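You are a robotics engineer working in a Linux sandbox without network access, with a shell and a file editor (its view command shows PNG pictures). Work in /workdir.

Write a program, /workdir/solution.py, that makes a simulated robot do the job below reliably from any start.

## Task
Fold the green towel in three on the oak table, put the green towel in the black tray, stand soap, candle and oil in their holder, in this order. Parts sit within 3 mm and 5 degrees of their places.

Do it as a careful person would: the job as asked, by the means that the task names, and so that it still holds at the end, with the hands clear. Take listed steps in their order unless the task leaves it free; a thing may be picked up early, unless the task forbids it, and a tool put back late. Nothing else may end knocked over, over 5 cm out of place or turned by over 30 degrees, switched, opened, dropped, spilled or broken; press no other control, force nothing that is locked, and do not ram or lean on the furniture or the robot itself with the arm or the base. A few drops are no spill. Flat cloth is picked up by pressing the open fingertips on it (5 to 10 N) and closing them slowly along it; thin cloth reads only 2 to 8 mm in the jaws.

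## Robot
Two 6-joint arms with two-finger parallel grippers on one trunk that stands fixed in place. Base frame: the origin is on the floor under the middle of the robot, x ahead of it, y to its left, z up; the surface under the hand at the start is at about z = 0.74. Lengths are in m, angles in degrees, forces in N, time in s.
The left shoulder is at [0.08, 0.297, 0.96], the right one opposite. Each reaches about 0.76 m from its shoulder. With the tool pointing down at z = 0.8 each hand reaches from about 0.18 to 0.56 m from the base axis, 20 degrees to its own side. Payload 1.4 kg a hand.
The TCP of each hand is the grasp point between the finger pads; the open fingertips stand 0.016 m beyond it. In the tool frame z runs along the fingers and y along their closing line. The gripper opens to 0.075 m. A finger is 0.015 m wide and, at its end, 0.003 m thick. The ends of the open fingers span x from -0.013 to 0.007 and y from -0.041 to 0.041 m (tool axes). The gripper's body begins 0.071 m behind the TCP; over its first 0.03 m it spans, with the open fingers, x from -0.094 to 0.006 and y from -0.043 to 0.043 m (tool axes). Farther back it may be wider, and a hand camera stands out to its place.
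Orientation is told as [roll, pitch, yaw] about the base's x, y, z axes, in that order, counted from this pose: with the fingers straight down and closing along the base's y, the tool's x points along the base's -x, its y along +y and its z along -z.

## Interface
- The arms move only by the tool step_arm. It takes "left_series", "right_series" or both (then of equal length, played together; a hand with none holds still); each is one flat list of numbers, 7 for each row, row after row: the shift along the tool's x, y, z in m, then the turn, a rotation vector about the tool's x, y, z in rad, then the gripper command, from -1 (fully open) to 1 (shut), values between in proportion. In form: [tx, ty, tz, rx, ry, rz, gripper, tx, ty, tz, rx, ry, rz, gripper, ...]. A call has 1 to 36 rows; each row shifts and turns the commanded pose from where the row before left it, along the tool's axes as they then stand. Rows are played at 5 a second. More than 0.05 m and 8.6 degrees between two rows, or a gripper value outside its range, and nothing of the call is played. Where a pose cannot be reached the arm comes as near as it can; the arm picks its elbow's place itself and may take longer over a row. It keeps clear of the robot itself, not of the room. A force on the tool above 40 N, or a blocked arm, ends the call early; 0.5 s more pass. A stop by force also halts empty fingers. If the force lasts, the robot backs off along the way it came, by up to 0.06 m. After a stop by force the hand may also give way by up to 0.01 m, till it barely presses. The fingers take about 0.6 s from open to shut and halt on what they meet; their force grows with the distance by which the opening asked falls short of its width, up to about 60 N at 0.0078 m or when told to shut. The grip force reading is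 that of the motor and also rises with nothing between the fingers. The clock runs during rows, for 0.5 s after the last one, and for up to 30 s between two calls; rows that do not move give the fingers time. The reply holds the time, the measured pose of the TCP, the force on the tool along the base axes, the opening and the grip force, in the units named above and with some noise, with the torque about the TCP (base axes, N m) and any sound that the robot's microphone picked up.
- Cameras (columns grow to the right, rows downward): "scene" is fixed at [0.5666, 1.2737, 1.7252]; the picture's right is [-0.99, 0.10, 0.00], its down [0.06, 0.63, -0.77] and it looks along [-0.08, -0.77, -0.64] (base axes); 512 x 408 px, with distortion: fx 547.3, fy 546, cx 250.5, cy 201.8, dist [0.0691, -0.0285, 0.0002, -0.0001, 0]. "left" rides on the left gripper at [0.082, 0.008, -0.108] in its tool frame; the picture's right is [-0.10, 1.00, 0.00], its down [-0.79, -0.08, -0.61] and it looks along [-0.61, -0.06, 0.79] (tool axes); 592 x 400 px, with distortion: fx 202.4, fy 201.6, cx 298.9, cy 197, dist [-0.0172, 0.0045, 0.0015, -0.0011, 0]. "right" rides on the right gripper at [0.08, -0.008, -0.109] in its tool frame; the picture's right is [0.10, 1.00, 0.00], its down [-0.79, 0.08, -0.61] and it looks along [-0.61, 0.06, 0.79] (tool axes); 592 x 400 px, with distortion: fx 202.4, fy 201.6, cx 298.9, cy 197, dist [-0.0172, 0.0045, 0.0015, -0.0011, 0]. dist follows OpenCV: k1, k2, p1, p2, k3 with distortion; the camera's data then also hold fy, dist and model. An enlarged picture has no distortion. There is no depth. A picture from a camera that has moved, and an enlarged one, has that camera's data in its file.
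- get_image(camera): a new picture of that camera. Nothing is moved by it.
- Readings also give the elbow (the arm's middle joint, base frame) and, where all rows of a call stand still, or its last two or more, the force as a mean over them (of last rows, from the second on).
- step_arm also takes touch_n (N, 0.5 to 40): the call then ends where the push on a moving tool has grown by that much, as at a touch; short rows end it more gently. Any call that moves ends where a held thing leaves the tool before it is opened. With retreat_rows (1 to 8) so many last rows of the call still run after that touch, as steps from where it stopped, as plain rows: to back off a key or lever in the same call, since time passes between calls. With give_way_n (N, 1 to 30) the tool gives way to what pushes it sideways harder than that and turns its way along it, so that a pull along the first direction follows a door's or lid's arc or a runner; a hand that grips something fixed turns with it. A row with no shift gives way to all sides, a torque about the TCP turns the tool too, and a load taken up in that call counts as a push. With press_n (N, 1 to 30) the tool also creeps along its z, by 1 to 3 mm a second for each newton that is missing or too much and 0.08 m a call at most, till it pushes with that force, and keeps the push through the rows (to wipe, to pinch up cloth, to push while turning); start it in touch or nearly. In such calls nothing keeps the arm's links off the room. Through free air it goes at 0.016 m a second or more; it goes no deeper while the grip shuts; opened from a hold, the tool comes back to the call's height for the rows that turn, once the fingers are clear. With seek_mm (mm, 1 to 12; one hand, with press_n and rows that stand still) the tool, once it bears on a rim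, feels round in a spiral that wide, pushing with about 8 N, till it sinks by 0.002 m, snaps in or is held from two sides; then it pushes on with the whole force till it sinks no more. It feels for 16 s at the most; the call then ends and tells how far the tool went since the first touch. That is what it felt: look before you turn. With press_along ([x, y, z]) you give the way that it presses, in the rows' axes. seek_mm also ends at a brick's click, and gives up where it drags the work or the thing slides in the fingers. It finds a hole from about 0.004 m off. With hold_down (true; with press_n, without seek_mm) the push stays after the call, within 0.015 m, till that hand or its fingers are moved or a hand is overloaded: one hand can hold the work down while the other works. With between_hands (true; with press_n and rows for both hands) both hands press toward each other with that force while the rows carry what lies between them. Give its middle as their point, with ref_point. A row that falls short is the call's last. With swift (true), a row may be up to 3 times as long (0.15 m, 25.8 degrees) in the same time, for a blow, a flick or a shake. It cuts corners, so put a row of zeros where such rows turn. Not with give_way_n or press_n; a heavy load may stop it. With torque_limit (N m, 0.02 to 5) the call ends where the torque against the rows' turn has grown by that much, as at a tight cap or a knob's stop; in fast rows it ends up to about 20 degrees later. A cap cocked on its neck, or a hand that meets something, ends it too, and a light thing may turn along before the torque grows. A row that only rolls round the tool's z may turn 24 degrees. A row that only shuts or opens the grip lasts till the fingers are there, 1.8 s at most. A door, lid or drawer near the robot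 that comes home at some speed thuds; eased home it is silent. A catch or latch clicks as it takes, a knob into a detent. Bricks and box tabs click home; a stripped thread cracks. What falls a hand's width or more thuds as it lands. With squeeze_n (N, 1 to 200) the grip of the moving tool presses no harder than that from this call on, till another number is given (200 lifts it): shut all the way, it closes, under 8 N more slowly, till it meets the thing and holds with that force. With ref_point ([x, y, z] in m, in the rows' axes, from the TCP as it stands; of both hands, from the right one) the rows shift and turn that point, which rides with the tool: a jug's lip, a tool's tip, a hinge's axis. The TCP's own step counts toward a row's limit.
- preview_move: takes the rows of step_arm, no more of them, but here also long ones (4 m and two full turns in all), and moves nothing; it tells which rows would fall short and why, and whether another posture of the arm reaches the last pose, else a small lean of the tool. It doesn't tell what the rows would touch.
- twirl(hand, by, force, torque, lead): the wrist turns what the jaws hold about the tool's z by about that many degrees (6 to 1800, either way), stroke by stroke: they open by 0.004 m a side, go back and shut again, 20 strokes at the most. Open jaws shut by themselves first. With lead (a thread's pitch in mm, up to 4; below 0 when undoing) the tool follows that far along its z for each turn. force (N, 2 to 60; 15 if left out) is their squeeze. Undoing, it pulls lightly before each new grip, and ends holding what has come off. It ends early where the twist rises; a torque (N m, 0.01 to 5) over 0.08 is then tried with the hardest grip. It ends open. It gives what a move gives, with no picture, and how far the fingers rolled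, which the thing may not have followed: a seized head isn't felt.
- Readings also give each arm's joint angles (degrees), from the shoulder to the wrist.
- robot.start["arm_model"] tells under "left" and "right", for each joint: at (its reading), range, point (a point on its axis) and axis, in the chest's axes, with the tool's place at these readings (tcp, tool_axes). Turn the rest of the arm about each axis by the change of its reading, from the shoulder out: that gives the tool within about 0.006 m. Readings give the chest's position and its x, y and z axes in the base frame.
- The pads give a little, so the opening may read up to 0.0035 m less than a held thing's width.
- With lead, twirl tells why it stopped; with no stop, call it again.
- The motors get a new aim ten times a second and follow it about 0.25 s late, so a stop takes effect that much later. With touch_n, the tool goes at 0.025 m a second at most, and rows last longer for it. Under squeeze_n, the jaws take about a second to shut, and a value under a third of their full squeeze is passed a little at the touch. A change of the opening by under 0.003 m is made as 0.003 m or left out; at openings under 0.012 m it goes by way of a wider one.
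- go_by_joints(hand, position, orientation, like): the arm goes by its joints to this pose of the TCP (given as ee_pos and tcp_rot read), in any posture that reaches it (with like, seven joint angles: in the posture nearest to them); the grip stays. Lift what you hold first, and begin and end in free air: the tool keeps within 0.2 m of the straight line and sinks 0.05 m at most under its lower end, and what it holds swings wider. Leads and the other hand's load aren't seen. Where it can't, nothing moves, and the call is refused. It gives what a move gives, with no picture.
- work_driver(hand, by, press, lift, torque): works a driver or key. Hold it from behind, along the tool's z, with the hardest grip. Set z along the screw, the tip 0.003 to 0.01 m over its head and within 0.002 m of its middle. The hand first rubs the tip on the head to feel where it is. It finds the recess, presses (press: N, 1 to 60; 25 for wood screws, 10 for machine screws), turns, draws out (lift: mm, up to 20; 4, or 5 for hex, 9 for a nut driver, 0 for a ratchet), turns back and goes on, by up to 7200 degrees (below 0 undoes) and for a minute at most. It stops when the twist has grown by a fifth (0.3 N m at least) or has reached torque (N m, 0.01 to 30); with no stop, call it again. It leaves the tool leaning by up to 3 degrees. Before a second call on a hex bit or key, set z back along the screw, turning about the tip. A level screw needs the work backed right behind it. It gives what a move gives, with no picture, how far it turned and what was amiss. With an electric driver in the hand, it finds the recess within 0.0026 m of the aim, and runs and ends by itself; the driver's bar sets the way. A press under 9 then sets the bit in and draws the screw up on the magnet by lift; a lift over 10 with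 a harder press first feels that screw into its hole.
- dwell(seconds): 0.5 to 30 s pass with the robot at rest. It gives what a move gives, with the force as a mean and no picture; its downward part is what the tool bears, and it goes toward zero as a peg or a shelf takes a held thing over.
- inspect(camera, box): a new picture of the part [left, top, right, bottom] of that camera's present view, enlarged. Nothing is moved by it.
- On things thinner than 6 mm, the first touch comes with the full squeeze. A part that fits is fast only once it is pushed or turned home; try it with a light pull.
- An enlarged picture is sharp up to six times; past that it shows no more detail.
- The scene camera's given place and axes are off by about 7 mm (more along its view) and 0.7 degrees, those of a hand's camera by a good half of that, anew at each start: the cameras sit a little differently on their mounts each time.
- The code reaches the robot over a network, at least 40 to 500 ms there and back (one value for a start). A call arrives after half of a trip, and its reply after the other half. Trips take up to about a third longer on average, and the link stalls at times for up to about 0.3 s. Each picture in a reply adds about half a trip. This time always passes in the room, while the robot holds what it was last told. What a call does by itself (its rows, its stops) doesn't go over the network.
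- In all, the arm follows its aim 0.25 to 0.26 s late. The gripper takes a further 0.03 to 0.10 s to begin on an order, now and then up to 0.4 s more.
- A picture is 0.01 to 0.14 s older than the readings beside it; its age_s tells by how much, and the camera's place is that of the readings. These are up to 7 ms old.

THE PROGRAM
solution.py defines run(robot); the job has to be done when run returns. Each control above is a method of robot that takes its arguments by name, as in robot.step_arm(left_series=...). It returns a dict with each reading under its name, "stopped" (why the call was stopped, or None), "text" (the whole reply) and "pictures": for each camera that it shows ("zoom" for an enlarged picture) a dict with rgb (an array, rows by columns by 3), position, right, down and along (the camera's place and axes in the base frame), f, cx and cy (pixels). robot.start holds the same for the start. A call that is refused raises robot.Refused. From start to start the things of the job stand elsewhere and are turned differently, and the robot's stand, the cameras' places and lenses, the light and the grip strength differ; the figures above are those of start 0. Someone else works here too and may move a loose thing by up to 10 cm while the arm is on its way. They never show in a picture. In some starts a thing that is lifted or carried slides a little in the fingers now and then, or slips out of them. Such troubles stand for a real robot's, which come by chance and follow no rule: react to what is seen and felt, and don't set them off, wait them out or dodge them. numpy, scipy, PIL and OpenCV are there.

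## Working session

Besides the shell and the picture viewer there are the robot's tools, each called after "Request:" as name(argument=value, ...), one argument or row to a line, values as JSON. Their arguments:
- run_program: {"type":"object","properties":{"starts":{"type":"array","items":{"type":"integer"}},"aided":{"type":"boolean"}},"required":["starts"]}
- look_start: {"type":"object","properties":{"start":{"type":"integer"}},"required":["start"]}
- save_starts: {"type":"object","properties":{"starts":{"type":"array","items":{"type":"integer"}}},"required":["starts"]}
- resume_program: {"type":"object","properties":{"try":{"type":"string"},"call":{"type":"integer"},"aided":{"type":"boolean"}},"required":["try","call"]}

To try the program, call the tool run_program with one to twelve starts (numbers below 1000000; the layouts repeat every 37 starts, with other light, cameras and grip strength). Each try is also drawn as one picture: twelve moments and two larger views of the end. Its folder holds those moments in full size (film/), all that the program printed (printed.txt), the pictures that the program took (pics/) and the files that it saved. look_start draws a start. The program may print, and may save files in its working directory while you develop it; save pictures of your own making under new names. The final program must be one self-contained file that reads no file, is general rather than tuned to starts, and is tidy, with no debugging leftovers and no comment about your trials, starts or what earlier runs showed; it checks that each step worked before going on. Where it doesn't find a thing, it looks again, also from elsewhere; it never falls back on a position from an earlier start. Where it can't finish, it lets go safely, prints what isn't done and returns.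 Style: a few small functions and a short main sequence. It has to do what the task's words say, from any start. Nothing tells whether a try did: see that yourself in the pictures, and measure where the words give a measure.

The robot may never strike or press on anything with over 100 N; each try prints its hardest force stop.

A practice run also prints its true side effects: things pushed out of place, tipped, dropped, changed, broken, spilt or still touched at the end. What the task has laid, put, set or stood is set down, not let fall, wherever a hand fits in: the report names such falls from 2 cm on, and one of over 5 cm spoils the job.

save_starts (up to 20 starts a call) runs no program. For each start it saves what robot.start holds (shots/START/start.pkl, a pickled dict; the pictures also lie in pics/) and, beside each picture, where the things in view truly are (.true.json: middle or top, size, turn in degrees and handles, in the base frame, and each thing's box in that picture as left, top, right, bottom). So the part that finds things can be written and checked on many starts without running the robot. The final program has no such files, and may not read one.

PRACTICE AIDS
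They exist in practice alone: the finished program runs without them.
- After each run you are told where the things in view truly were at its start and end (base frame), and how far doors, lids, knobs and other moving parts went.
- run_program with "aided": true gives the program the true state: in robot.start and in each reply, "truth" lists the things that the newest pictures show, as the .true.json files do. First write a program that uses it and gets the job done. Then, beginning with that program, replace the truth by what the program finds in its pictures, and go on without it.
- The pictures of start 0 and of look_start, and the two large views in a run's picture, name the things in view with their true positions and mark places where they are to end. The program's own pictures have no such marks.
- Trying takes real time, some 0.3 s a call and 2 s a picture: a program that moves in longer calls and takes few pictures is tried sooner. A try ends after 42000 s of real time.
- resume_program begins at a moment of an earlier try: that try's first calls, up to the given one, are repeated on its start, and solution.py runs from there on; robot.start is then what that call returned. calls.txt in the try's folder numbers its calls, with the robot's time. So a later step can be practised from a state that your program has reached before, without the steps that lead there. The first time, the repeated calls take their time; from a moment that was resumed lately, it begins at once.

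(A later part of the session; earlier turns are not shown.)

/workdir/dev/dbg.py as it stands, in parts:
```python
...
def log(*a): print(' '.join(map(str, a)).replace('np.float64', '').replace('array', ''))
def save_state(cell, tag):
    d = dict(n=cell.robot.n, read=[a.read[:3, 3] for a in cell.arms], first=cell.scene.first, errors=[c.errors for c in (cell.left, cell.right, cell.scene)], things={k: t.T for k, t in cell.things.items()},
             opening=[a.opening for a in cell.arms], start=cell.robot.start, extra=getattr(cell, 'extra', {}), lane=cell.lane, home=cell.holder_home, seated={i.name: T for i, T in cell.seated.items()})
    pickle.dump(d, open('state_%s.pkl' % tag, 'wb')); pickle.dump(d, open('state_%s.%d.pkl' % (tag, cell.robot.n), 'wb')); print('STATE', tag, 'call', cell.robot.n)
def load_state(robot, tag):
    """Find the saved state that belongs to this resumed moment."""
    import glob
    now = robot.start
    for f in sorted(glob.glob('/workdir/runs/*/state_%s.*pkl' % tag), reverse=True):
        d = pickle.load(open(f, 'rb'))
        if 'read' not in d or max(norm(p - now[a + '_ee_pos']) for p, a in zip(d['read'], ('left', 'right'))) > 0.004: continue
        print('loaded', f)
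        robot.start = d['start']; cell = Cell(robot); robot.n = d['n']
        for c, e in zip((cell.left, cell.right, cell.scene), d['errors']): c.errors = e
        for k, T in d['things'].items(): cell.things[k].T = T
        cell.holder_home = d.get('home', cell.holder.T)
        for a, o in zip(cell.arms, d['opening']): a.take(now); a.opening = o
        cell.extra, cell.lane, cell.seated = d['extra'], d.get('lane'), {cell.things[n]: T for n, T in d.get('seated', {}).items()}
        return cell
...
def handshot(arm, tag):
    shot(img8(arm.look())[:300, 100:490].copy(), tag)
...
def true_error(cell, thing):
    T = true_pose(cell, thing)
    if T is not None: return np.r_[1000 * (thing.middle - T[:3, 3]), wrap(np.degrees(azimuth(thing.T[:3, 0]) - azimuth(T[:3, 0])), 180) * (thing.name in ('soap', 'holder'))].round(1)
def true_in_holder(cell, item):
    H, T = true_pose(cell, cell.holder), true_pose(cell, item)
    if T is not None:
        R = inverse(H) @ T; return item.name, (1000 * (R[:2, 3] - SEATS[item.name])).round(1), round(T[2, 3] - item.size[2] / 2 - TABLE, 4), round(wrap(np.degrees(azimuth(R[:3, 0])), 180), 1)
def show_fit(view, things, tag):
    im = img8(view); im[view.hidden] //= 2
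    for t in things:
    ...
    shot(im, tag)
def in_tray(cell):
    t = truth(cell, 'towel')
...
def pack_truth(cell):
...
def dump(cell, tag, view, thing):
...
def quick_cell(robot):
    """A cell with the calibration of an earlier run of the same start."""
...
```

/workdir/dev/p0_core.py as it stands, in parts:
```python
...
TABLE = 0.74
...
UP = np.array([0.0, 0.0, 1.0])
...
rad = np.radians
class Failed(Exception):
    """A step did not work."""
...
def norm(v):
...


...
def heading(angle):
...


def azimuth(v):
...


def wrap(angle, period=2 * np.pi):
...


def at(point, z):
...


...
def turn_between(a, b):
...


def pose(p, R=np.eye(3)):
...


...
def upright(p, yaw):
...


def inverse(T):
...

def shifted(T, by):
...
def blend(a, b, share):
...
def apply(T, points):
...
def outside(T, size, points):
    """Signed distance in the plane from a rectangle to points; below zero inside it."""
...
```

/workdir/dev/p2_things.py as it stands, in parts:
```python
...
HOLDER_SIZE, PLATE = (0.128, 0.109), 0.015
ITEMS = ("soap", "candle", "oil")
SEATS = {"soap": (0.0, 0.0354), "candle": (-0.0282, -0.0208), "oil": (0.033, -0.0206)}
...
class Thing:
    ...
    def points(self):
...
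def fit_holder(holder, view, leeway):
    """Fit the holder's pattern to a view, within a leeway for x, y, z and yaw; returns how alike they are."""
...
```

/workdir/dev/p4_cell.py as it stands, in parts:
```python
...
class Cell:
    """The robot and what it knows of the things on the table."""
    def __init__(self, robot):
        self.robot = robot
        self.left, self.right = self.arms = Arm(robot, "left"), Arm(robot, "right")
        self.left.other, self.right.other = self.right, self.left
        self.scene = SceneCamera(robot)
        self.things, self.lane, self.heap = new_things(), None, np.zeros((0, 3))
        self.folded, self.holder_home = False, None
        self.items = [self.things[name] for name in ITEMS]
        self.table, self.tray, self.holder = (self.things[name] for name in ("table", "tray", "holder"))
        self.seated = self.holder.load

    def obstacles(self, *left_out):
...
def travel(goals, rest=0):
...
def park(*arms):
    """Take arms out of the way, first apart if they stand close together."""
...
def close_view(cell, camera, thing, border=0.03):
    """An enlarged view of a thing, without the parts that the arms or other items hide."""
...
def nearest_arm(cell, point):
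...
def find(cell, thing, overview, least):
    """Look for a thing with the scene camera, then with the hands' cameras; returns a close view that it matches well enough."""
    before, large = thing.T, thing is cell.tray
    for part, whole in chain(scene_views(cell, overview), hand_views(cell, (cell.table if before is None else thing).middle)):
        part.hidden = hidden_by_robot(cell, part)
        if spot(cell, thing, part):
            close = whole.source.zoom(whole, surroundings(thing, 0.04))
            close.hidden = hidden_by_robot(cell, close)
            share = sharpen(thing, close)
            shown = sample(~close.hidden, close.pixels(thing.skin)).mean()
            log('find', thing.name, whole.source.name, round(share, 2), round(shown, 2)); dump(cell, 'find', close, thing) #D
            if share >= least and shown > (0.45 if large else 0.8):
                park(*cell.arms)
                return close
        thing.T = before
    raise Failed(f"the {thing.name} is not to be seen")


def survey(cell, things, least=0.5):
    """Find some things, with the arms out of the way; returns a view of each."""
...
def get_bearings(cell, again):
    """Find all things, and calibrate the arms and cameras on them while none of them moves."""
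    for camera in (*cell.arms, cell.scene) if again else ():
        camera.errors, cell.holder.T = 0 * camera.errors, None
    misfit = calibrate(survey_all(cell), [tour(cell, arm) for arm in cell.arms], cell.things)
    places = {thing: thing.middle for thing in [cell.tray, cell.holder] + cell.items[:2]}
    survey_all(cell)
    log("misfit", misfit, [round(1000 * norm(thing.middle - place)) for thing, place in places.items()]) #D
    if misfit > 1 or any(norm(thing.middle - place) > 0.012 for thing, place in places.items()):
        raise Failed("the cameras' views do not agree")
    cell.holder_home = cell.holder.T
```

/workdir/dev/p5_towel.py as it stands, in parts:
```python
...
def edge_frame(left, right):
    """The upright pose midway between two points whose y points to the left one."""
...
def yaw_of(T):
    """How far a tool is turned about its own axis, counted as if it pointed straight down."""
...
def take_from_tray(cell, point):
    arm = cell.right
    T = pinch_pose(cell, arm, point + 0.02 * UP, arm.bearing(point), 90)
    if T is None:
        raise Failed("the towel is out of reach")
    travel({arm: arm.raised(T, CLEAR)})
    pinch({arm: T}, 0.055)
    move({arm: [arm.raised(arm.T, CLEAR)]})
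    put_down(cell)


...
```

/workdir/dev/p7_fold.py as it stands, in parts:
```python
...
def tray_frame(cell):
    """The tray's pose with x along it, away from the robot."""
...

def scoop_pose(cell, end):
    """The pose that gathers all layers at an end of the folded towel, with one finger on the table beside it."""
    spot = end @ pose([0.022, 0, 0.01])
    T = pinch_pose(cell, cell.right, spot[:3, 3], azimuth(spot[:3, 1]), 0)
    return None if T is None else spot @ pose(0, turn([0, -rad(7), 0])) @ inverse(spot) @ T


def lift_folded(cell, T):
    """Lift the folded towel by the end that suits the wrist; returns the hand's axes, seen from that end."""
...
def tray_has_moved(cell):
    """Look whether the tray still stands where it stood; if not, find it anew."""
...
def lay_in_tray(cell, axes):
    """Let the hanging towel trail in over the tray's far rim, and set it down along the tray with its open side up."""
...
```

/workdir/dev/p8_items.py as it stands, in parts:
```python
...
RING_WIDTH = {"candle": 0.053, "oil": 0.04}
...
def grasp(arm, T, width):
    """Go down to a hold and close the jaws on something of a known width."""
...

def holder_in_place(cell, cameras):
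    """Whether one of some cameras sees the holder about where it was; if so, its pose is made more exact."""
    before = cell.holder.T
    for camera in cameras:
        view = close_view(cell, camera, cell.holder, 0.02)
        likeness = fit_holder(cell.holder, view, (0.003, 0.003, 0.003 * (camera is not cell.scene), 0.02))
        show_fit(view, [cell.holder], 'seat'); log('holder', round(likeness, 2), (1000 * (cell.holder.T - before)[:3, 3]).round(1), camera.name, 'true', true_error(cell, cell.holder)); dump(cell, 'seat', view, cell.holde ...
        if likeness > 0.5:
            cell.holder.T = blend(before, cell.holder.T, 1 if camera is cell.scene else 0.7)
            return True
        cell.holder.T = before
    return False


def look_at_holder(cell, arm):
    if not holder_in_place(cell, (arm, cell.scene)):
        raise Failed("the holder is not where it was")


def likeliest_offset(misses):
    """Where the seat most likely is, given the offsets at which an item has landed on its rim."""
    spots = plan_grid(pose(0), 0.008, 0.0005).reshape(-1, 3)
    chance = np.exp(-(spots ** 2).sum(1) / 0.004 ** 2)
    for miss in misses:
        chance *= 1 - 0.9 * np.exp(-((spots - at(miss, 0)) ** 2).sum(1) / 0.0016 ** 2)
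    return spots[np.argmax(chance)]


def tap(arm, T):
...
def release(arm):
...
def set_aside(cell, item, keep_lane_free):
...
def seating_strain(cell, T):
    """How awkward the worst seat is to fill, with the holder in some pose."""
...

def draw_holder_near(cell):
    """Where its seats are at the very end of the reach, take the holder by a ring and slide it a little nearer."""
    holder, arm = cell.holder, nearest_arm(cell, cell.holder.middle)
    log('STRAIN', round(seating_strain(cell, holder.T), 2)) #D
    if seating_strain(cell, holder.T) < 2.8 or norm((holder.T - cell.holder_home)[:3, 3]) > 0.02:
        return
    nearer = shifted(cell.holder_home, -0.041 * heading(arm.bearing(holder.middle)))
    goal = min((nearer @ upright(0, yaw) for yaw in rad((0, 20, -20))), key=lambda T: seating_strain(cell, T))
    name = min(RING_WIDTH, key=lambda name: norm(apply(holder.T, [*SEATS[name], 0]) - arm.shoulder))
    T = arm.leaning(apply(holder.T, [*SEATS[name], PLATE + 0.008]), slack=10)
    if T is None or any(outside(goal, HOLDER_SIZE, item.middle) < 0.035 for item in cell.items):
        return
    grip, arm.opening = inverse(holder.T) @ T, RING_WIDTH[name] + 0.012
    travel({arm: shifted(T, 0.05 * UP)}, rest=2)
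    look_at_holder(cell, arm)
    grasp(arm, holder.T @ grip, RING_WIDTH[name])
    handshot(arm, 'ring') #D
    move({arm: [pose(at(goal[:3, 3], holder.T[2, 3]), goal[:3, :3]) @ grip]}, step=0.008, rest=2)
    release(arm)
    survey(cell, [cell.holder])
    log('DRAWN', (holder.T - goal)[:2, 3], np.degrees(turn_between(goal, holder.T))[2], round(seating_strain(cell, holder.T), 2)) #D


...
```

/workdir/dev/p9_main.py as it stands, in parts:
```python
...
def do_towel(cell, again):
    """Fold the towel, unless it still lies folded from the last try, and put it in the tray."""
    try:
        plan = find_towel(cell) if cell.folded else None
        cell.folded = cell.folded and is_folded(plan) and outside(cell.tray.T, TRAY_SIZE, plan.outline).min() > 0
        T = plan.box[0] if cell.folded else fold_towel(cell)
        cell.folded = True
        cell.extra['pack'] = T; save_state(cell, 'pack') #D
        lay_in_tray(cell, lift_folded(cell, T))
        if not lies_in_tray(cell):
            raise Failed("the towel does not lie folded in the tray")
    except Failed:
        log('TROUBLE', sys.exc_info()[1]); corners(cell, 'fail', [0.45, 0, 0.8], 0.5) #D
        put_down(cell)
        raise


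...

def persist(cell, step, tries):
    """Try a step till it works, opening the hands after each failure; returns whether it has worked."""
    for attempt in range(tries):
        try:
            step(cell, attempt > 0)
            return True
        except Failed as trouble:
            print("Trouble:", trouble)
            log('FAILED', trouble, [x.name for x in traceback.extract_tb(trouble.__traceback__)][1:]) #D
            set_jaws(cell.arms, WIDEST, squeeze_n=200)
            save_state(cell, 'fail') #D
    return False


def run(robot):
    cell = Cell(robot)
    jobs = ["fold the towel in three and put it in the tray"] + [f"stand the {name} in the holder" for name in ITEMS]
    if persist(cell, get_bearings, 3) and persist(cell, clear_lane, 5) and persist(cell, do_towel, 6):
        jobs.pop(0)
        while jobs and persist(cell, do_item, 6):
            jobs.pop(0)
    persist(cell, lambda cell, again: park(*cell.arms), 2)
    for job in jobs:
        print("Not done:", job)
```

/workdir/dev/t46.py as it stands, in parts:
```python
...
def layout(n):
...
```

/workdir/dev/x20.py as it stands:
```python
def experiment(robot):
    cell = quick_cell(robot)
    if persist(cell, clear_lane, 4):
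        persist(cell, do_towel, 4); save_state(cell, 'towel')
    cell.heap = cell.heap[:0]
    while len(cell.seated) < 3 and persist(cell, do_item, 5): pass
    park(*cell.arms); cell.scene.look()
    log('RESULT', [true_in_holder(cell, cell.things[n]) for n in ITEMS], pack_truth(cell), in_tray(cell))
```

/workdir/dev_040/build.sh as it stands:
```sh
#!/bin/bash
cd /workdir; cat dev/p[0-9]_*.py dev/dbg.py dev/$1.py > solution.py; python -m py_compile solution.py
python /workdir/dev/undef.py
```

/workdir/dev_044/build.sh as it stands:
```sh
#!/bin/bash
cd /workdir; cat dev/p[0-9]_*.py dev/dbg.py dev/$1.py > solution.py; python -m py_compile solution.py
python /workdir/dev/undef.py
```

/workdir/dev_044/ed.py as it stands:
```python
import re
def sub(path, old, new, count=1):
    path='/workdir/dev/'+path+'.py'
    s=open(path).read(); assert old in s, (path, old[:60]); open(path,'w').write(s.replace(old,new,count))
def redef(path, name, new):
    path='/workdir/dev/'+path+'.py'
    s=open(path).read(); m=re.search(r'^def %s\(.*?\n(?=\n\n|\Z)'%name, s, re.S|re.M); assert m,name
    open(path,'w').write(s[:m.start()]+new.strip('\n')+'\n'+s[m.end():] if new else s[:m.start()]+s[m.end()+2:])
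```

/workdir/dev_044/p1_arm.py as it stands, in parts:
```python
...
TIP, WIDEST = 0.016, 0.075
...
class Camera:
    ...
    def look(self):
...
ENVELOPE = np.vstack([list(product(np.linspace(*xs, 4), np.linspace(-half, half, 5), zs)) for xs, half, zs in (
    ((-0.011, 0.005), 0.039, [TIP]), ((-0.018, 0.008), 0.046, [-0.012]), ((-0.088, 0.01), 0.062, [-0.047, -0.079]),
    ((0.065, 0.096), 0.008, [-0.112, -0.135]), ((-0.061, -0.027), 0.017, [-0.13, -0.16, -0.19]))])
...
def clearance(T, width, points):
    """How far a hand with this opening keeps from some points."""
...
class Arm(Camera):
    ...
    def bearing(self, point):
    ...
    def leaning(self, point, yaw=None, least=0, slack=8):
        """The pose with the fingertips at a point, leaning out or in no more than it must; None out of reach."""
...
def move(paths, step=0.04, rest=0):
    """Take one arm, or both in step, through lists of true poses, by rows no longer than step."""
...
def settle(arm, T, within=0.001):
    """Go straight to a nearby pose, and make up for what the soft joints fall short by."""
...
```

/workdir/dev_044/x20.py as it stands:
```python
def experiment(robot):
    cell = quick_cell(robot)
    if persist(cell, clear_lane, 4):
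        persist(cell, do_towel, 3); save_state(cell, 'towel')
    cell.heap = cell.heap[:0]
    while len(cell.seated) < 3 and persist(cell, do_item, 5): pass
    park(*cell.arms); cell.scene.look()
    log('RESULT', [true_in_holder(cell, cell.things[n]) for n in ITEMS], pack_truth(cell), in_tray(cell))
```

```bash
cd /workdir/dev; cp -r ../dev ../dev_050; python - <<'EOF'
from ed import *
sub('p4_cell','''            if share >= least and shown''','''            if share >= least + 0.18 * (thing is cell.holder) and shown''')
sub('p4_cell','self.folded, self.holder_home = False, None','self.folded, self.homes = False, {}')
sub('p4_cell','''    cell.holder_home = cell.holder.T
''','')
sub('dbg','home=cell.holder_home','homes={t.name: T for t, T in cell.homes.items()}')
sub('dbg',"cell.holder_home = d.get('home', cell.holder.T)","cell.homes = {cell.things[n]: T for n, T in d.get('homes', {}).items()}")
sub('dbg',"    cell.holder_home = cell.holder.T\n","")
sub('dbg',"cell.extra, cell.lane, cell.seated = d['extra'], d.get('lane'), {cell.things[n]: T for n, T in d.get('seated', {}).items()}","cell.extra, cell.lane = d['extra'], d.get('lane'); cell.seated.update({cell.things[n]: T for n, T in d.get('seated', {}).items()})")
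redef('p8_items','holder_in_place','')
redef('p8_items','look_at_holder','''
def look_at_holder(cell, arm):
    """Make sure with a hand's camera, or else the scene camera, that the holder is where it was, and make its pose more exact."""
    before = cell.holder.T
    for camera in (arm, cell.scene):
        view = close_view(cell, camera, cell.holder, 0.02)
        likeness = fit_holder(cell.holder, view, (0.003, 0.003, 0.003 * (camera is arm), 0.02))
        show_fit(view, [cell.holder], 'seat'); log('holder', round(likeness, 2), (1000 * (cell.holder.T - before)[:3, 3]).round(1), camera.name, 'true', true_error(cell, cell.holder)); dump(cell, 'seat', view, cell.holder) #D
        if likeness > 0.5:
            cell.holder.T = blend(before, cell.holder.T, 0.7 if camera is arm else 1)
            return
        cell.holder.T = before
    raise Failed("the holder is not where it was")
''')
redef('p8_items','draw_holder_near','''
def make_room(cell, points):
    """Set aside the items that stand near some points."""
    cell.heap = points[points[:, 2] < TABLE + 0.1]
    try:
        for item in cell.items:
            if distance.cdist(item.skin, points).min() < 0.015:
                set_aside(cell, item, False)
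    finally:
        cell.heap = points[:0]


def draw_holder_near(cell):
    """Where its seats are at the very end of the reach, take the holder by a ring and slide it nearer."""
    holder, arm = cell.holder, nearest_arm(cell, cell.holder.middle)
    name = min(RING_WIDTH, key=lambda name: norm(apply(holder.T, [*SEATS[name], 0]) - arm.shoulder))
    T = arm.leaning(apply(holder.T, [*SEATS[name], PLATE + 0.008]), slack=10)
    log('STRAIN', round(seating_strain(cell, holder.T), 2)) #D
    if T is None or seating_strain(cell, holder.T) < 2.8 + 1.5 * (holder in cell.homes):
        return
    goals = [shifted(holder.T, -way * heading(arm.bearing(holder.middle))) @ upright(0, yaw)
             for way, yaw in product((0.04, 0.1), rad((0, 20, -20)))]
    goal, grip = min(goals, key=lambda U: seating_strain(cell, U) + 40 * norm((U - holder.T)[:3, 3])), inverse(holder.T) @ T
    make_room(cell, np.vstack([apply(goal, holder.own_skin), apply(goal @ grip, ENVELOPE), apply(T, ENVELOPE)]))
    arm.opening = RING_WIDTH[name] + 0.012
    travel({arm: shifted(T, 0.05 * UP)}, rest=2)
    look_at_holder(cell, arm)
    grasp(arm, holder.T @ grip, RING_WIDTH[name])
    cell.homes.setdefault(holder, holder.T)
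    handshot(arm, 'ring') #D
    move({arm: [pose(at(goal[:3, 3], holder.T[2, 3]), goal[:3, :3]) @ grip]}, step=0.008, rest=2)
    release(arm)
    holder.T = goal
    survey(cell, [holder])
    log('DRAWN', (goal - cell.homes[holder])[:2, 3], (holder.T - goal)[:2, 3], np.degrees(turn_between(goal, holder.T))[2], round(seating_strain(cell, holder.T), 2)) #D
''')
sub('p7_fold','''def scoop_pose(''','''def shove(cell, thing, goal, inside=False):
    """Slide a flat thing to a pose with the open fingertips, set against its side or inside its rim."""
    arm, sign = nearest_arm(cell, thing.middle), 1 if inside else -1
    way = upright(at(thing.middle, TABLE + 0.01), azimuth((goal - thing.T)[:3, 3]))
    rails = (apply(way, [[sign * u, side * WIDEST / 2, 0] for u in np.arange(0, 0.25, 0.002)]) for side in (1, -1))
    touch = edge_frame(*(rail[np.argmax(outside(thing.T, thing.size, rail) > -0.008 * sign)] for rail in rails))
    ends = shifted(touch, -0.02 * way[:3, 0]), goal @ inverse(thing.T) @ touch
    toward = arm.bearing(touch[:3, 3])
    path = [arm.leaning(at(T[:3, 3], way[2, 3]), toward + wrap(azimuth(T[:3, 0]) - toward, np.pi))
            for T in (blend(*ends, share) for share in np.linspace(0, 1, 8))]
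    if any(T is None or clearance(T, WIDEST, cell.obstacles(thing, *thing.load)) < 0.005 for T in path):
        raise Failed(f"the {thing.name} cannot be slid")
    arm.opening = WIDEST
    travel({arm: shifted(path[0], 0.03 * UP)})
    settle(arm, path[0], 0.002)
    handshot(arm, 'shove') #D
    move({arm: path}, step=0.008, rest=2)
    handshot(arm, 'shove'); log('SHOVE', thing.name, (goal - thing.T)[:2, 3], [round(np.degrees(np.arccos(-T[2, 2]))) for T in path], round(np.degrees(yaw_of(path[0]) - toward))) #D
    move({arm: [T := shifted(arm.T, -0.012 * way[:3, 0]), shifted(T, 0.04 * UP)]}, step=0.015)
    thing.T = pose(at(goal[:3, 3], TABLE), goal[:3, :3])


def draw_tray_out(cell):
    """Find the tray; where it stands too near for the hand to reach over it, slide it out along its length."""
    survey(cell, [cell.tray])
    reach = norm((cell.tray.middle - cell.right.shoulder)[:2])
    if reach < 0.27:
        cell.homes.setdefault(cell.tray, cell.tray.T)
        shove(cell, cell.tray, shifted(cell.tray.T, (0.35 - reach) * tray_frame(cell)[:3, 0]), inside=True)
        survey(cell, [cell.tray])
        log('DRAWN', true_error(cell, cell.tray), cell.tray.middle) #D


def scoop_pose(''')
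sub('p7_fold','''    arm = cell.right
    survey(cell, [cell.tray])
    ahead''','''    arm = cell.right
    ahead''')
sub('p9_main','''        lay_in_tray(cell, lift_folded(cell, T))''','''        draw_tray_out(cell)
        lay_in_tray(cell, lift_folded(cell, T))''')
sub('p9_main','''def persist(''','''def put_back(cell, again):
    """Push the tray and the holder back to where they stood, if they have been slid far from there."""
    def is_away(thing):
        park(*cell.arms)
        if thing is cell.tray:
            tray_has_moved(cell)
        else:
            survey(cell, [thing])
        log('AWAY', thing.name, (thing.T - cell.homes[thing])[:2, 3], np.degrees(turn_between(thing.T, cell.homes[thing]))[2], true_error(cell, thing)) #D
        return norm((thing.T - cell.homes[thing])[:2, 3]) > 0.044 or norm(turn_between(thing.T, cell.homes[thing])) > rad(27)

    for thing in filter(is_away, cell.homes):
        shove(cell, thing, cell.homes[thing])
        if is_away(thing):
            raise Failed(f"the {thing.name} is not back in its place")


def persist(''')
redef('p9_main','run','''
def run(robot):
    cell = Cell(robot)
    steps = [(get_bearings, 3, "find the things"), (clear_lane, 5, "make room for the towel"),
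             (do_towel, 8, "fold the towel in three and put it in the tray"),
             *((do_item, 6, f"stand the {name} in the holder") for name in ITEMS)]
    while steps and persist(cell, *steps[0][:2]):
        steps.pop(0)
    if not persist(cell, put_back, 3):
        print("Not done: put back what was slid aside")
    persist(cell, lambda cell, again: park(*cell.arms), 2)
    for _, _, words in steps:
        print("Not done:", words)
''')
open('x20.py','w').write('''def experiment(robot):
    cell = quick_cell(robot)
    if persist(cell, clear_lane, 4) and persist(cell, do_towel, 6):
        save_state(cell, 'towel')
        while len(cell.seated) < 3 and persist(cell, do_item, 5): pass
    save_state(cell, 'filled'); persist(cell, put_back, 3)
    park(*cell.arms); cell.scene.look()
    log('RESULT', [true_in_holder(cell, cell.things[n]) for n in ITEMS], pack_truth(cell), in_tray(cell))
''')
EOF
cd ..; dev/build.sh x20; python --version; python - <<'EOF'
import sys
sys.argv=['x']
exec(open('/workdir/dev/t46.py').read())
print(sorted((round(norm((layout(n).tray.middle-np.array([0.06,-0.3,0]))[:2]),3),n) for n in range(37))[:6])
EOF
```

```text
Python 3.13.15
[(0.156, 8), (0.295, 24), (0.335, 29), (0.359, 7), (0.359, 19), (0.369, 1)]
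```

Request:
run_program(
  starts=[304,8,45,204,32],
  aided=true,
)

```text
start 304: the program ran to its end; ended at 671 s after 390 calls; force stops 2, the hardest at 43 N; side effects: none; picture: runs/051_start304/film.png
truly, at the start (base frame, m): green towel middle [0.514, -0.101, 0.768], its own corners [[0.476, 0.019, 0.748], [0.55, -0.053, 0.743], [0.563, -0.237, 0.743], [0.589, -0.06, 0.743]], 19% lying open; oak table top [0.534, -0.152, 0.74], turned 45.0 degrees; guest tray top [0.209, -0.346, 0.745], turned -117.0 degrees; stone holder middle [0.771, 0.251, 0.755], turned 135.0 degrees; guest soap middle [0.642, 0.251, 0.77], turned 148.0 degrees; votive candle middle [0.506, 0.114, 0.767], turned -49.0 degrees; bath oil middle [0.453, 0.194, 0.782], turned 94.0 degrees; black tray middle [0.209, -0.346, 0.751], turned -117.0 degrees
truly, at the end (base frame, m): green towel middle [0.213, -0.365, 0.756], its own corners [[0.12, -0.25, 0.761], [0.365, -0.401, 0.757], [0.311, -0.513, 0.756], [0.055, -0.366, 0.758]], 36% lying open; oak table top [0.534, -0.152, 0.74], turned 45.0 degrees; guest tray top [0.221, -0.356, 0.745], turned -118.0 degrees; stone holder middle [0.691, 0.252, 0.755], turned 144.0 degrees; guest soap middle [0.67, 0.225, 0.786], turned 144.0 degrees; votive candle middle [0.724, 0.252, 0.783], turned -35.0 degrees; bath oil middle [0.676, 0.282, 0.799], turned 81.0 degrees; black tray middle [0.221, -0.356, 0.751], turned -118.0 degrees

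start 8: the program ran to its end; ended at 775 s after 375 calls; force stops 0; side effects: none; picture: runs/051_start8/film.png
truly, at the start (base frame, m): green towel middle [0.514, -0.101, 0.768], its own corners [[0.476, 0.019, 0.748], [0.55, -0.053, 0.743], [0.563, -0.238, 0.743], [0.589, -0.06, 0.743]], 19% lying open; oak table top [0.534, -0.152, 0.74], turned 45.0 degrees; guest tray top [0.209, -0.346, 0.745], turned -117.0 degrees; stone holder middle [0.771, 0.251, 0.755], turned 135.0 degrees; guest soap middle [0.642, 0.251, 0.77], turned 148.0 degrees; votive candle middle [0.506, 0.114, 0.767], turned -49.0 degrees; bath oil middle [0.453, 0.194, 0.782], turned 94.0 degrees; black tray middle [0.209, -0.346, 0.751], turned -117.0 degrees
truly, at the end (base frame, m): green towel middle [0.386, -0.436, 0.755], its own corners [[0.296, -0.31, 0.767], [0.543, -0.468, 0.756], [0.497, -0.575, 0.767], [0.231, -0.446, 0.769]], 36% lying open; oak table top [0.534, -0.152, 0.74], turned 45.0 degrees; guest tray top [0.389, -0.437, 0.745], turned -118.0 degrees; stone holder middle [0.68, 0.257, 0.755], turned 160.0 degrees; guest soap middle [0.669, 0.224, 0.786], turned 160.0 degrees; votive candle middle [0.714, 0.267, 0.783], turned -17.0 degrees; bath oil middle [0.656, 0.288, 0.798], turned 105.0 degrees

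start 45: the program ran to its end; ended at 1021 s after 490 calls; force stops 2, the hardest at 51 N; side effects: none; picture: runs/051_start45/film.png
truly, at the start (base frame, m): green towel middle [0.514, -0.101, 0.768], its own corners [[0.476, 0.019, 0.748], [0.55, -0.053, 0.743], [0.563, -0.238, 0.743], [0.589, -0.06, 0.743]], 19% lying open; oak table top [0.534, -0.152, 0.74], turned 45.0 degrees; guest tray top [0.209, -0.346, 0.745], turned -117.0 degrees; stone holder middle [0.771, 0.251, 0.755], turned 135.0 degrees; guest soap middle [0.642, 0.251, 0.77], turned 148.0 degrees; votive candle middle [0.506, 0.114, 0.767], turned -49.0 degrees; bath oil middle [0.453, 0.194, 0.782], turned 94.0 degrees; black tray middle [0.209, -0.346, 0.751], turned -117.0 degrees
truly, at the end (base frame, m): green towel middle [0.38, -0.439, 0.755], its own corners [[0.278, -0.316, 0.762], [0.535, -0.451, 0.754], [0.503, -0.57, 0.752], [0.229, -0.458, 0.765]], 36% lying open; oak table top [0.534, -0.152, 0.74], turned 45.0 degrees; guest tray top [0.387, -0.438, 0.745], turned -117.0 degrees; stone holder middle [0.672, 0.257, 0.755], turned 146.0 degrees; guest soap middle [0.653, 0.228, 0.786], turned 147.0 degrees; votive candle middle [0.708, 0.259, 0.783], turned -5.0 degrees; bath oil middle [0.657, 0.293, 0.798], turned 87.0 degrees

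start 204: the program ran to its end; ended at 433 s after 282 calls; force stops 0; side effects: none; picture: runs/051_start204/film.png
truly, at the start (base frame, m): green towel middle [0.542, 0.024, 0.771], its own corners [[0.433, 0.098, 0.744], [0.535, 0.091, 0.743], [0.67, -0.049, 0.743], [0.543, 0.086, 0.761]], 18% lying open; guest tray top [0.411, -0.373, 0.745], turned -69.0 degrees; stone holder middle [0.498, 0.361, 0.755], turned 26.0 degrees; guest soap middle [0.306, 0.487, 0.77], turned 32.0 degrees; votive candle middle [0.403, 0.526, 0.767], turned 161.0 degrees; bath oil middle [0.297, 0.278, 0.782], turned 68.0 degrees; black tray middle [0.411, -0.373, 0.751], turned -69.0 degrees
truly, at the end (base frame, m): green towel middle [0.416, -0.358, 0.756], its own corners [[0.576, -0.371, 0.754], [0.294, -0.466, 0.756], [0.272, -0.317, 0.774], [0.553, -0.264, 0.763]], 34% lying open; guest tray top [0.411, -0.373, 0.745], turned -69.0 degrees; stone holder middle [0.498, 0.361, 0.755], turned 26.0 degrees; guest soap middle [0.483, 0.393, 0.786], turned 24.0 degrees; votive candle middle [0.482, 0.331, 0.783], turned -157.0 degrees; bath oil middle [0.537, 0.357, 0.798], turned 141.0 degrees

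start 32: the program ran to its end; ended at 547 s after 286 calls; force stops 0; side effects: none; picture: runs/051_start32/film.png
truly, at the start (base frame, m): green towel middle [0.469, 0.017, 0.766], its own corners [[0.355, 0.08, 0.747], [0.461, 0.075, 0.743], [0.587, -0.07, 0.748], [0.438, 0.085, 0.745]], 20% lying open; oak table top [0.585, -0.03, 0.74], turned 90.0 degrees; guest tray top [0.523, -0.398, 0.745], turned -109.0 degrees; stone holder middle [0.737, 0.377, 0.755], turned -46.0 degrees; guest soap middle [0.538, 0.193, 0.77], turned 180.0 degrees; votive candle middle [0.341, 0.378, 0.767], turned -145.0 degrees; bath oil middle [0.35, 0.297, 0.782], turned -132.0 degrees
truly, at the end (base frame, m): green towel middle [0.531, -0.4, 0.755], its own corners [[0.421, -0.282, 0.756], [0.69, -0.395, 0.757], [0.651, -0.529, 0.754], [0.373, -0.428, 0.772]], 36% lying open; oak table top [0.585, -0.03, 0.74], turned 90.0 degrees; guest tray top [0.523, -0.398, 0.745], turned -109.0 degrees; stone holder middle [0.707, 0.376, 0.755], turned -61.0 degrees; guest soap middle [0.738, 0.393, 0.786], turned 119.0 degrees; votive candle middle [0.676, 0.391, 0.783], turned -56.0 degrees; bath oil middle [0.706, 0.337, 0.798], turned -177.0 degrees
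```

```bash
cd /workdir; for s in 304 8 45; do echo == $s; grep -E '^(FAILED|PLAN|ASIDE|TRAY |DRAWN|SHOVE|AWAY|Trace|.*Error|STATE filled)|force on|blocked' runs/051_start$s/log.txt | cut -c1-240; done
```

```text
== 304
ASIDE candle left [0.5   0.108] [0.55 0.2 ] tilt 15
SHOVE tray [ 0.179 -0.097] [0, 0, 0, 0, 0, 0, 6, 12] -4
DRAWN [ 1.7 -1.2  0.   0. ] [ 0.382 -0.442  0.751]
TRAY [0.315 0.191] 0.86 0.0 ([[63, 0, 17], [-63, 0, 17], [-41, 294, 19], [91, 287, 21]], 0.36, 0.778) [11. -4.]
ASIDE soap left [0.638 0.244] [0.43 0.08] tilt 35
DRAWN [-0.099  0.009] [0.002 0.   ] -6.775176141595415 2.65
PLAN soap left tilt 45 0.018 2.23
FAILED the soap has slid in the fingers ['do_item', 'stand_in_holder']
PLAN soap left tilt 45 0.018 2.23
PLAN candle left tilt 60 0.046 5.92
FAILED a move was stopped: stopped in row 6 (left hand): the held thing left the tool; the commanded pose is now the measured one ['do_item', 'stand_in_holder', 'bring', 'move']
PLAN candle left tilt 60 0.046 5.92
PLAN oil left tilt 35 0.033 2.81
STATE filled call 343
AWAY tray [ 0.183 -0.095] 0.7060511783274891 [ 1.7 -1.2  0.   0. ]
  #352 t=604/955 R31 [ 0.569 -0.524  0.769] w75.1 F[ 3 -1  1]  stopped in row 2 (right hand): the force on the tool passed its limit at 40 N (the readings are from after the ['stops so far: 1, the hardest at 40 N'] [[-24.3, 65.0, 0.0, 53.4,
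Trouble: a move was stopped: stopped in row 2 (right hand): the force on the tool passed its limit at 40 N (the readings are from after the stop); the commanded pose is now the measured one
FAILED a move was stopped: stopped in row 2 (right hand): the force on the tool passed its limit at 40 N (the readings are from after the stop); the commanded pose is now the measured one ['put_back', 'shove', 'move']
AWAY tray [ 0.183 -0.095] 0.7060511783274891 [ 3.7 -2.2  0.   0. ]
FAILED a hand did not get where it was sent ['put_back', 'shove', 'move']
AWAY tray [ 0.079 -0.051] -1.929844269412264 [2.4 1.3 0.  0. ]
SHOVE tray [-0.079  0.051] [0, 0, 0, 0, 0, 0, 0, 0] 1
AWAY tray [ 0.014 -0.01 ] 0.9571714687256333 [2.  1.9 0.  0. ]
AWAY holder [-0.097  0.01 ] -13.692940251185309 [0.9 0.8 0.  0.1]
  #387 t=664/1024 L17 [0.614 0.268 0.761] w75.1 F[0 0 9]  stopped in row 15 (left hand): the force on the tool passed its limit at 43 N (the readings are from after the ['stops so far: 2, the hardest at 43 N'] [[4.2, 66.7, 0.0, 51.8, 40.1, 
Trouble: a move was stopped: stopped in row 15 (left hand): the force on the tool passed its limit at 43 N (the readings are from after the stop); the commanded pose is now the measured one
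FAILED a move was stopped: stopped in row 15 (left hand): the force on the tool passed its limit at 43 N (the readings are from after the stop); the commanded pose is now the measured one ['put_back', 'shove', 'move']
== 8
ASIDE candle left [0.499 0.108] [0.55 0.2 ] tilt 15
SHOVE tray [ 0.177 -0.097] [0, 0, 0, 0, 0, 0, 6, 12] -5
DRAWN [-1.9  0.5  0.   0. ] [ 0.377 -0.441  0.751]
TRAY [0.318 0.196] 0.86 0.0 ([[147, 0, 16], [-147, 0, 27], [166, 115, 27], [-128, 150, 29]], 0.36, 0.778) [ 1. -3.]
ASIDE soap left [0.637 0.244] [0.43 0.08] tilt 35
FAILED a move was stopped: stopped in row 13 (left hand): the held thing left the tool; the commanded pose is now the measured one ['do_item', 'draw_holder_near', 'move']
DRAWN [-0.096  0.01 ] [ 0.007 -0.003] -7.927758377586426 2.22
PLAN soap left tilt 45 0.018 2.21
PLAN candle left tilt 55 0.046 4.8
PLAN oil left tilt 35 0.033 2.61
STATE filled call 357
AWAY tray [ 0.177 -0.095] 0.4284814054271743 [-1.9  0.5  0.   0. ]
  #361 t=744/1138 R4 [ 0.56  -0.528  0.817] w74.9 F[-2  2  2]  stopped in row 1 (right hand): the arm was blocked (forearm on something outside); the commanded pose is now t ['the right forearm leant on something, up to 44 N', 'hardest pres
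Trouble: a move was stopped: stopped in row 1 (right hand): the arm was blocked (forearm on something outside); the commanded pose is now the measured one
FAILED a move was stopped: stopped in row 1 (right hand): the arm was blocked (forearm on something outside); the commanded pose is now the measured one ['put_back', 'shove', 'settle', 'move']
AWAY tray [ 0.177 -0.095] 0.4284814054271743 [-1.9  0.5  0.   0. ]
  #366 t=756/1145 R17 [ 0.566 -0.525  0.817] w74.9 F[-1  1  2]  stopped in row 17 (right hand): the arm was blocked (forearm on something outside); the commanded pose is now  ['the right forearm leant on something, up to 35 N', 'hardest pre
Trouble: a move was stopped: stopped in row 17 (right hand): the arm was blocked (forearm on something outside); the commanded pose is now the measured one
FAILED a move was stopped: stopped in row 17 (right hand): the arm was blocked (forearm on something outside); the commanded pose is now the measured one ['put_back', 'shove', 'travel', 'move']
AWAY tray [ 0.177 -0.095] 0.4284814054271743 [-1.9  0.5  0.   0. ]
  #372 t=769/1153 R3 [ 0.567 -0.524  0.804] w74.9 F[1 1 1]  stopped in row 2 (right hand): the arm was blocked; the commanded pose is now the measured one ['the right forearm leant on something, up to 20 N', 'hardest press of base, trunk or
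Trouble: a move was stopped: stopped in row 2 (right hand): the arm was blocked; the commanded pose is now the measured one
FAILED a move was stopped: stopped in row 2 (right hand): the arm was blocked; the commanded pose is now the measured one ['put_back', 'shove', 'settle', 'move']
== 45
ASIDE candle left [0.499 0.108] [0.55 0.2 ] tilt 15
FAILED a corner of the towel is out of reach ['do_towel', 'fold_towel', 'spread_out', 'take_short_edge', 'pinch_tip', 'aim']
  #179 t=390/684 R7 [ 0.687 -0.428  0.827] w47.2 F[-10   4   1]  stopped in row 6 (right hand): the force on the tool passed its limit at 51 N (the readings are from after the ['stops so far: 1, the hardest at 51 N'] [[-15.5, 67.6, 0.0, 42.
SHOVE tray [ 0.182 -0.098] [0, 0, 0, 0, 0, 0, 6, 12] -4
DRAWN [-1.8  1.4  0.   0. ] [ 0.374 -0.442  0.751]
TRAY [0.326 0.17 ] 0.91 0.0 ([[62, 0, 12], [-62, 0, 14], [-125, 283, 22], [25, 294, 25]], 0.36, 0.78) [ 4. -6.]
ASIDE soap left [0.637 0.243] [0.43 0.08] tilt 35
DRAWN [-0.1    0.009] [0.002 0.   ] -7.277461926926263 2.65
PLAN soap left tilt 45 0.018 2.23
FAILED the soap has slid in the fingers ['do_item', 'stand_in_holder']
PLAN soap left tilt 45 0.018 2.23
PLAN candle left tilt 60 0.046 5.9
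FAILED the candle has slid in the fingers ['do_item', 'stand_in_holder']
PLAN candle left tilt 60 0.046 5.92
PLAN oil left tilt 35 0.033 2.77
STATE filled call 474
AWAY tray [ 0.178 -0.096] -0.3338016007497996 [-1.8  1.4  0.   0. ]
  #477 t=991/1457 R17 [ 0.558 -0.531  0.819] w75.1 F[-4  2  1]  stopped in row 17 (right hand): the force on the tool passed its limit at 40 N (the readings are from after th ['the right forearm leant on something, up to 32 N', 'hardest pre
Trouble: a move was stopped: stopped in row 17 (right hand): the force on the tool passed its limit at 40 N (the readings are from after the stop); the commanded pose is now the measured one
FAILED a move was stopped: stopped in row 17 (right hand): the force on the tool passed its limit at 40 N (the readings are from after the stop); the commanded pose is now the measured one ['put_back', 'shove', 'travel', 'move']
AWAY tray [ 0.178 -0.096] -0.3338016007497996 [-1.8  1.4  0.   0. ]
  #482 t=1003/1463 R17 [ 0.558 -0.532  0.818] w75.1 F[ 1 -1  0]  stopped in row 17 (right hand): the arm was blocked; the commanded pose is now the measured one ['the right forearm leant on something, up to 26 N', 'hardest press of base, tr
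Trouble: a move was stopped: stopped in row 17 (right hand): the arm was blocked; the commanded pose is now the measured one
FAILED a move was stopped: stopped in row 17 (right hand): the arm was blocked; the commanded pose is now the measured one ['put_back', 'shove', 'travel', 'move']
AWAY tray [ 0.178 -0.096] -0.3338016007497996 [-1.8  1.4  0.   0. ]
  #487 t=1015/1470 R17 [ 0.56  -0.53   0.808] w75.1 F[2 0 0]  stopped in row 17 (right hand): the arm was blocked; the commanded pose is now the measured one ['the right forearm leant on something, up to 20 N', 'hardest press of base, trunk
Trouble: a move was stopped: stopped in row 17 (right hand): the arm was blocked; the commanded pose is now the measured one
FAILED a move was stopped: stopped in row 17 (right hand): the arm was blocked; the commanded pose is now the measured one ['put_back', 'shove', 'travel', 'move']
```

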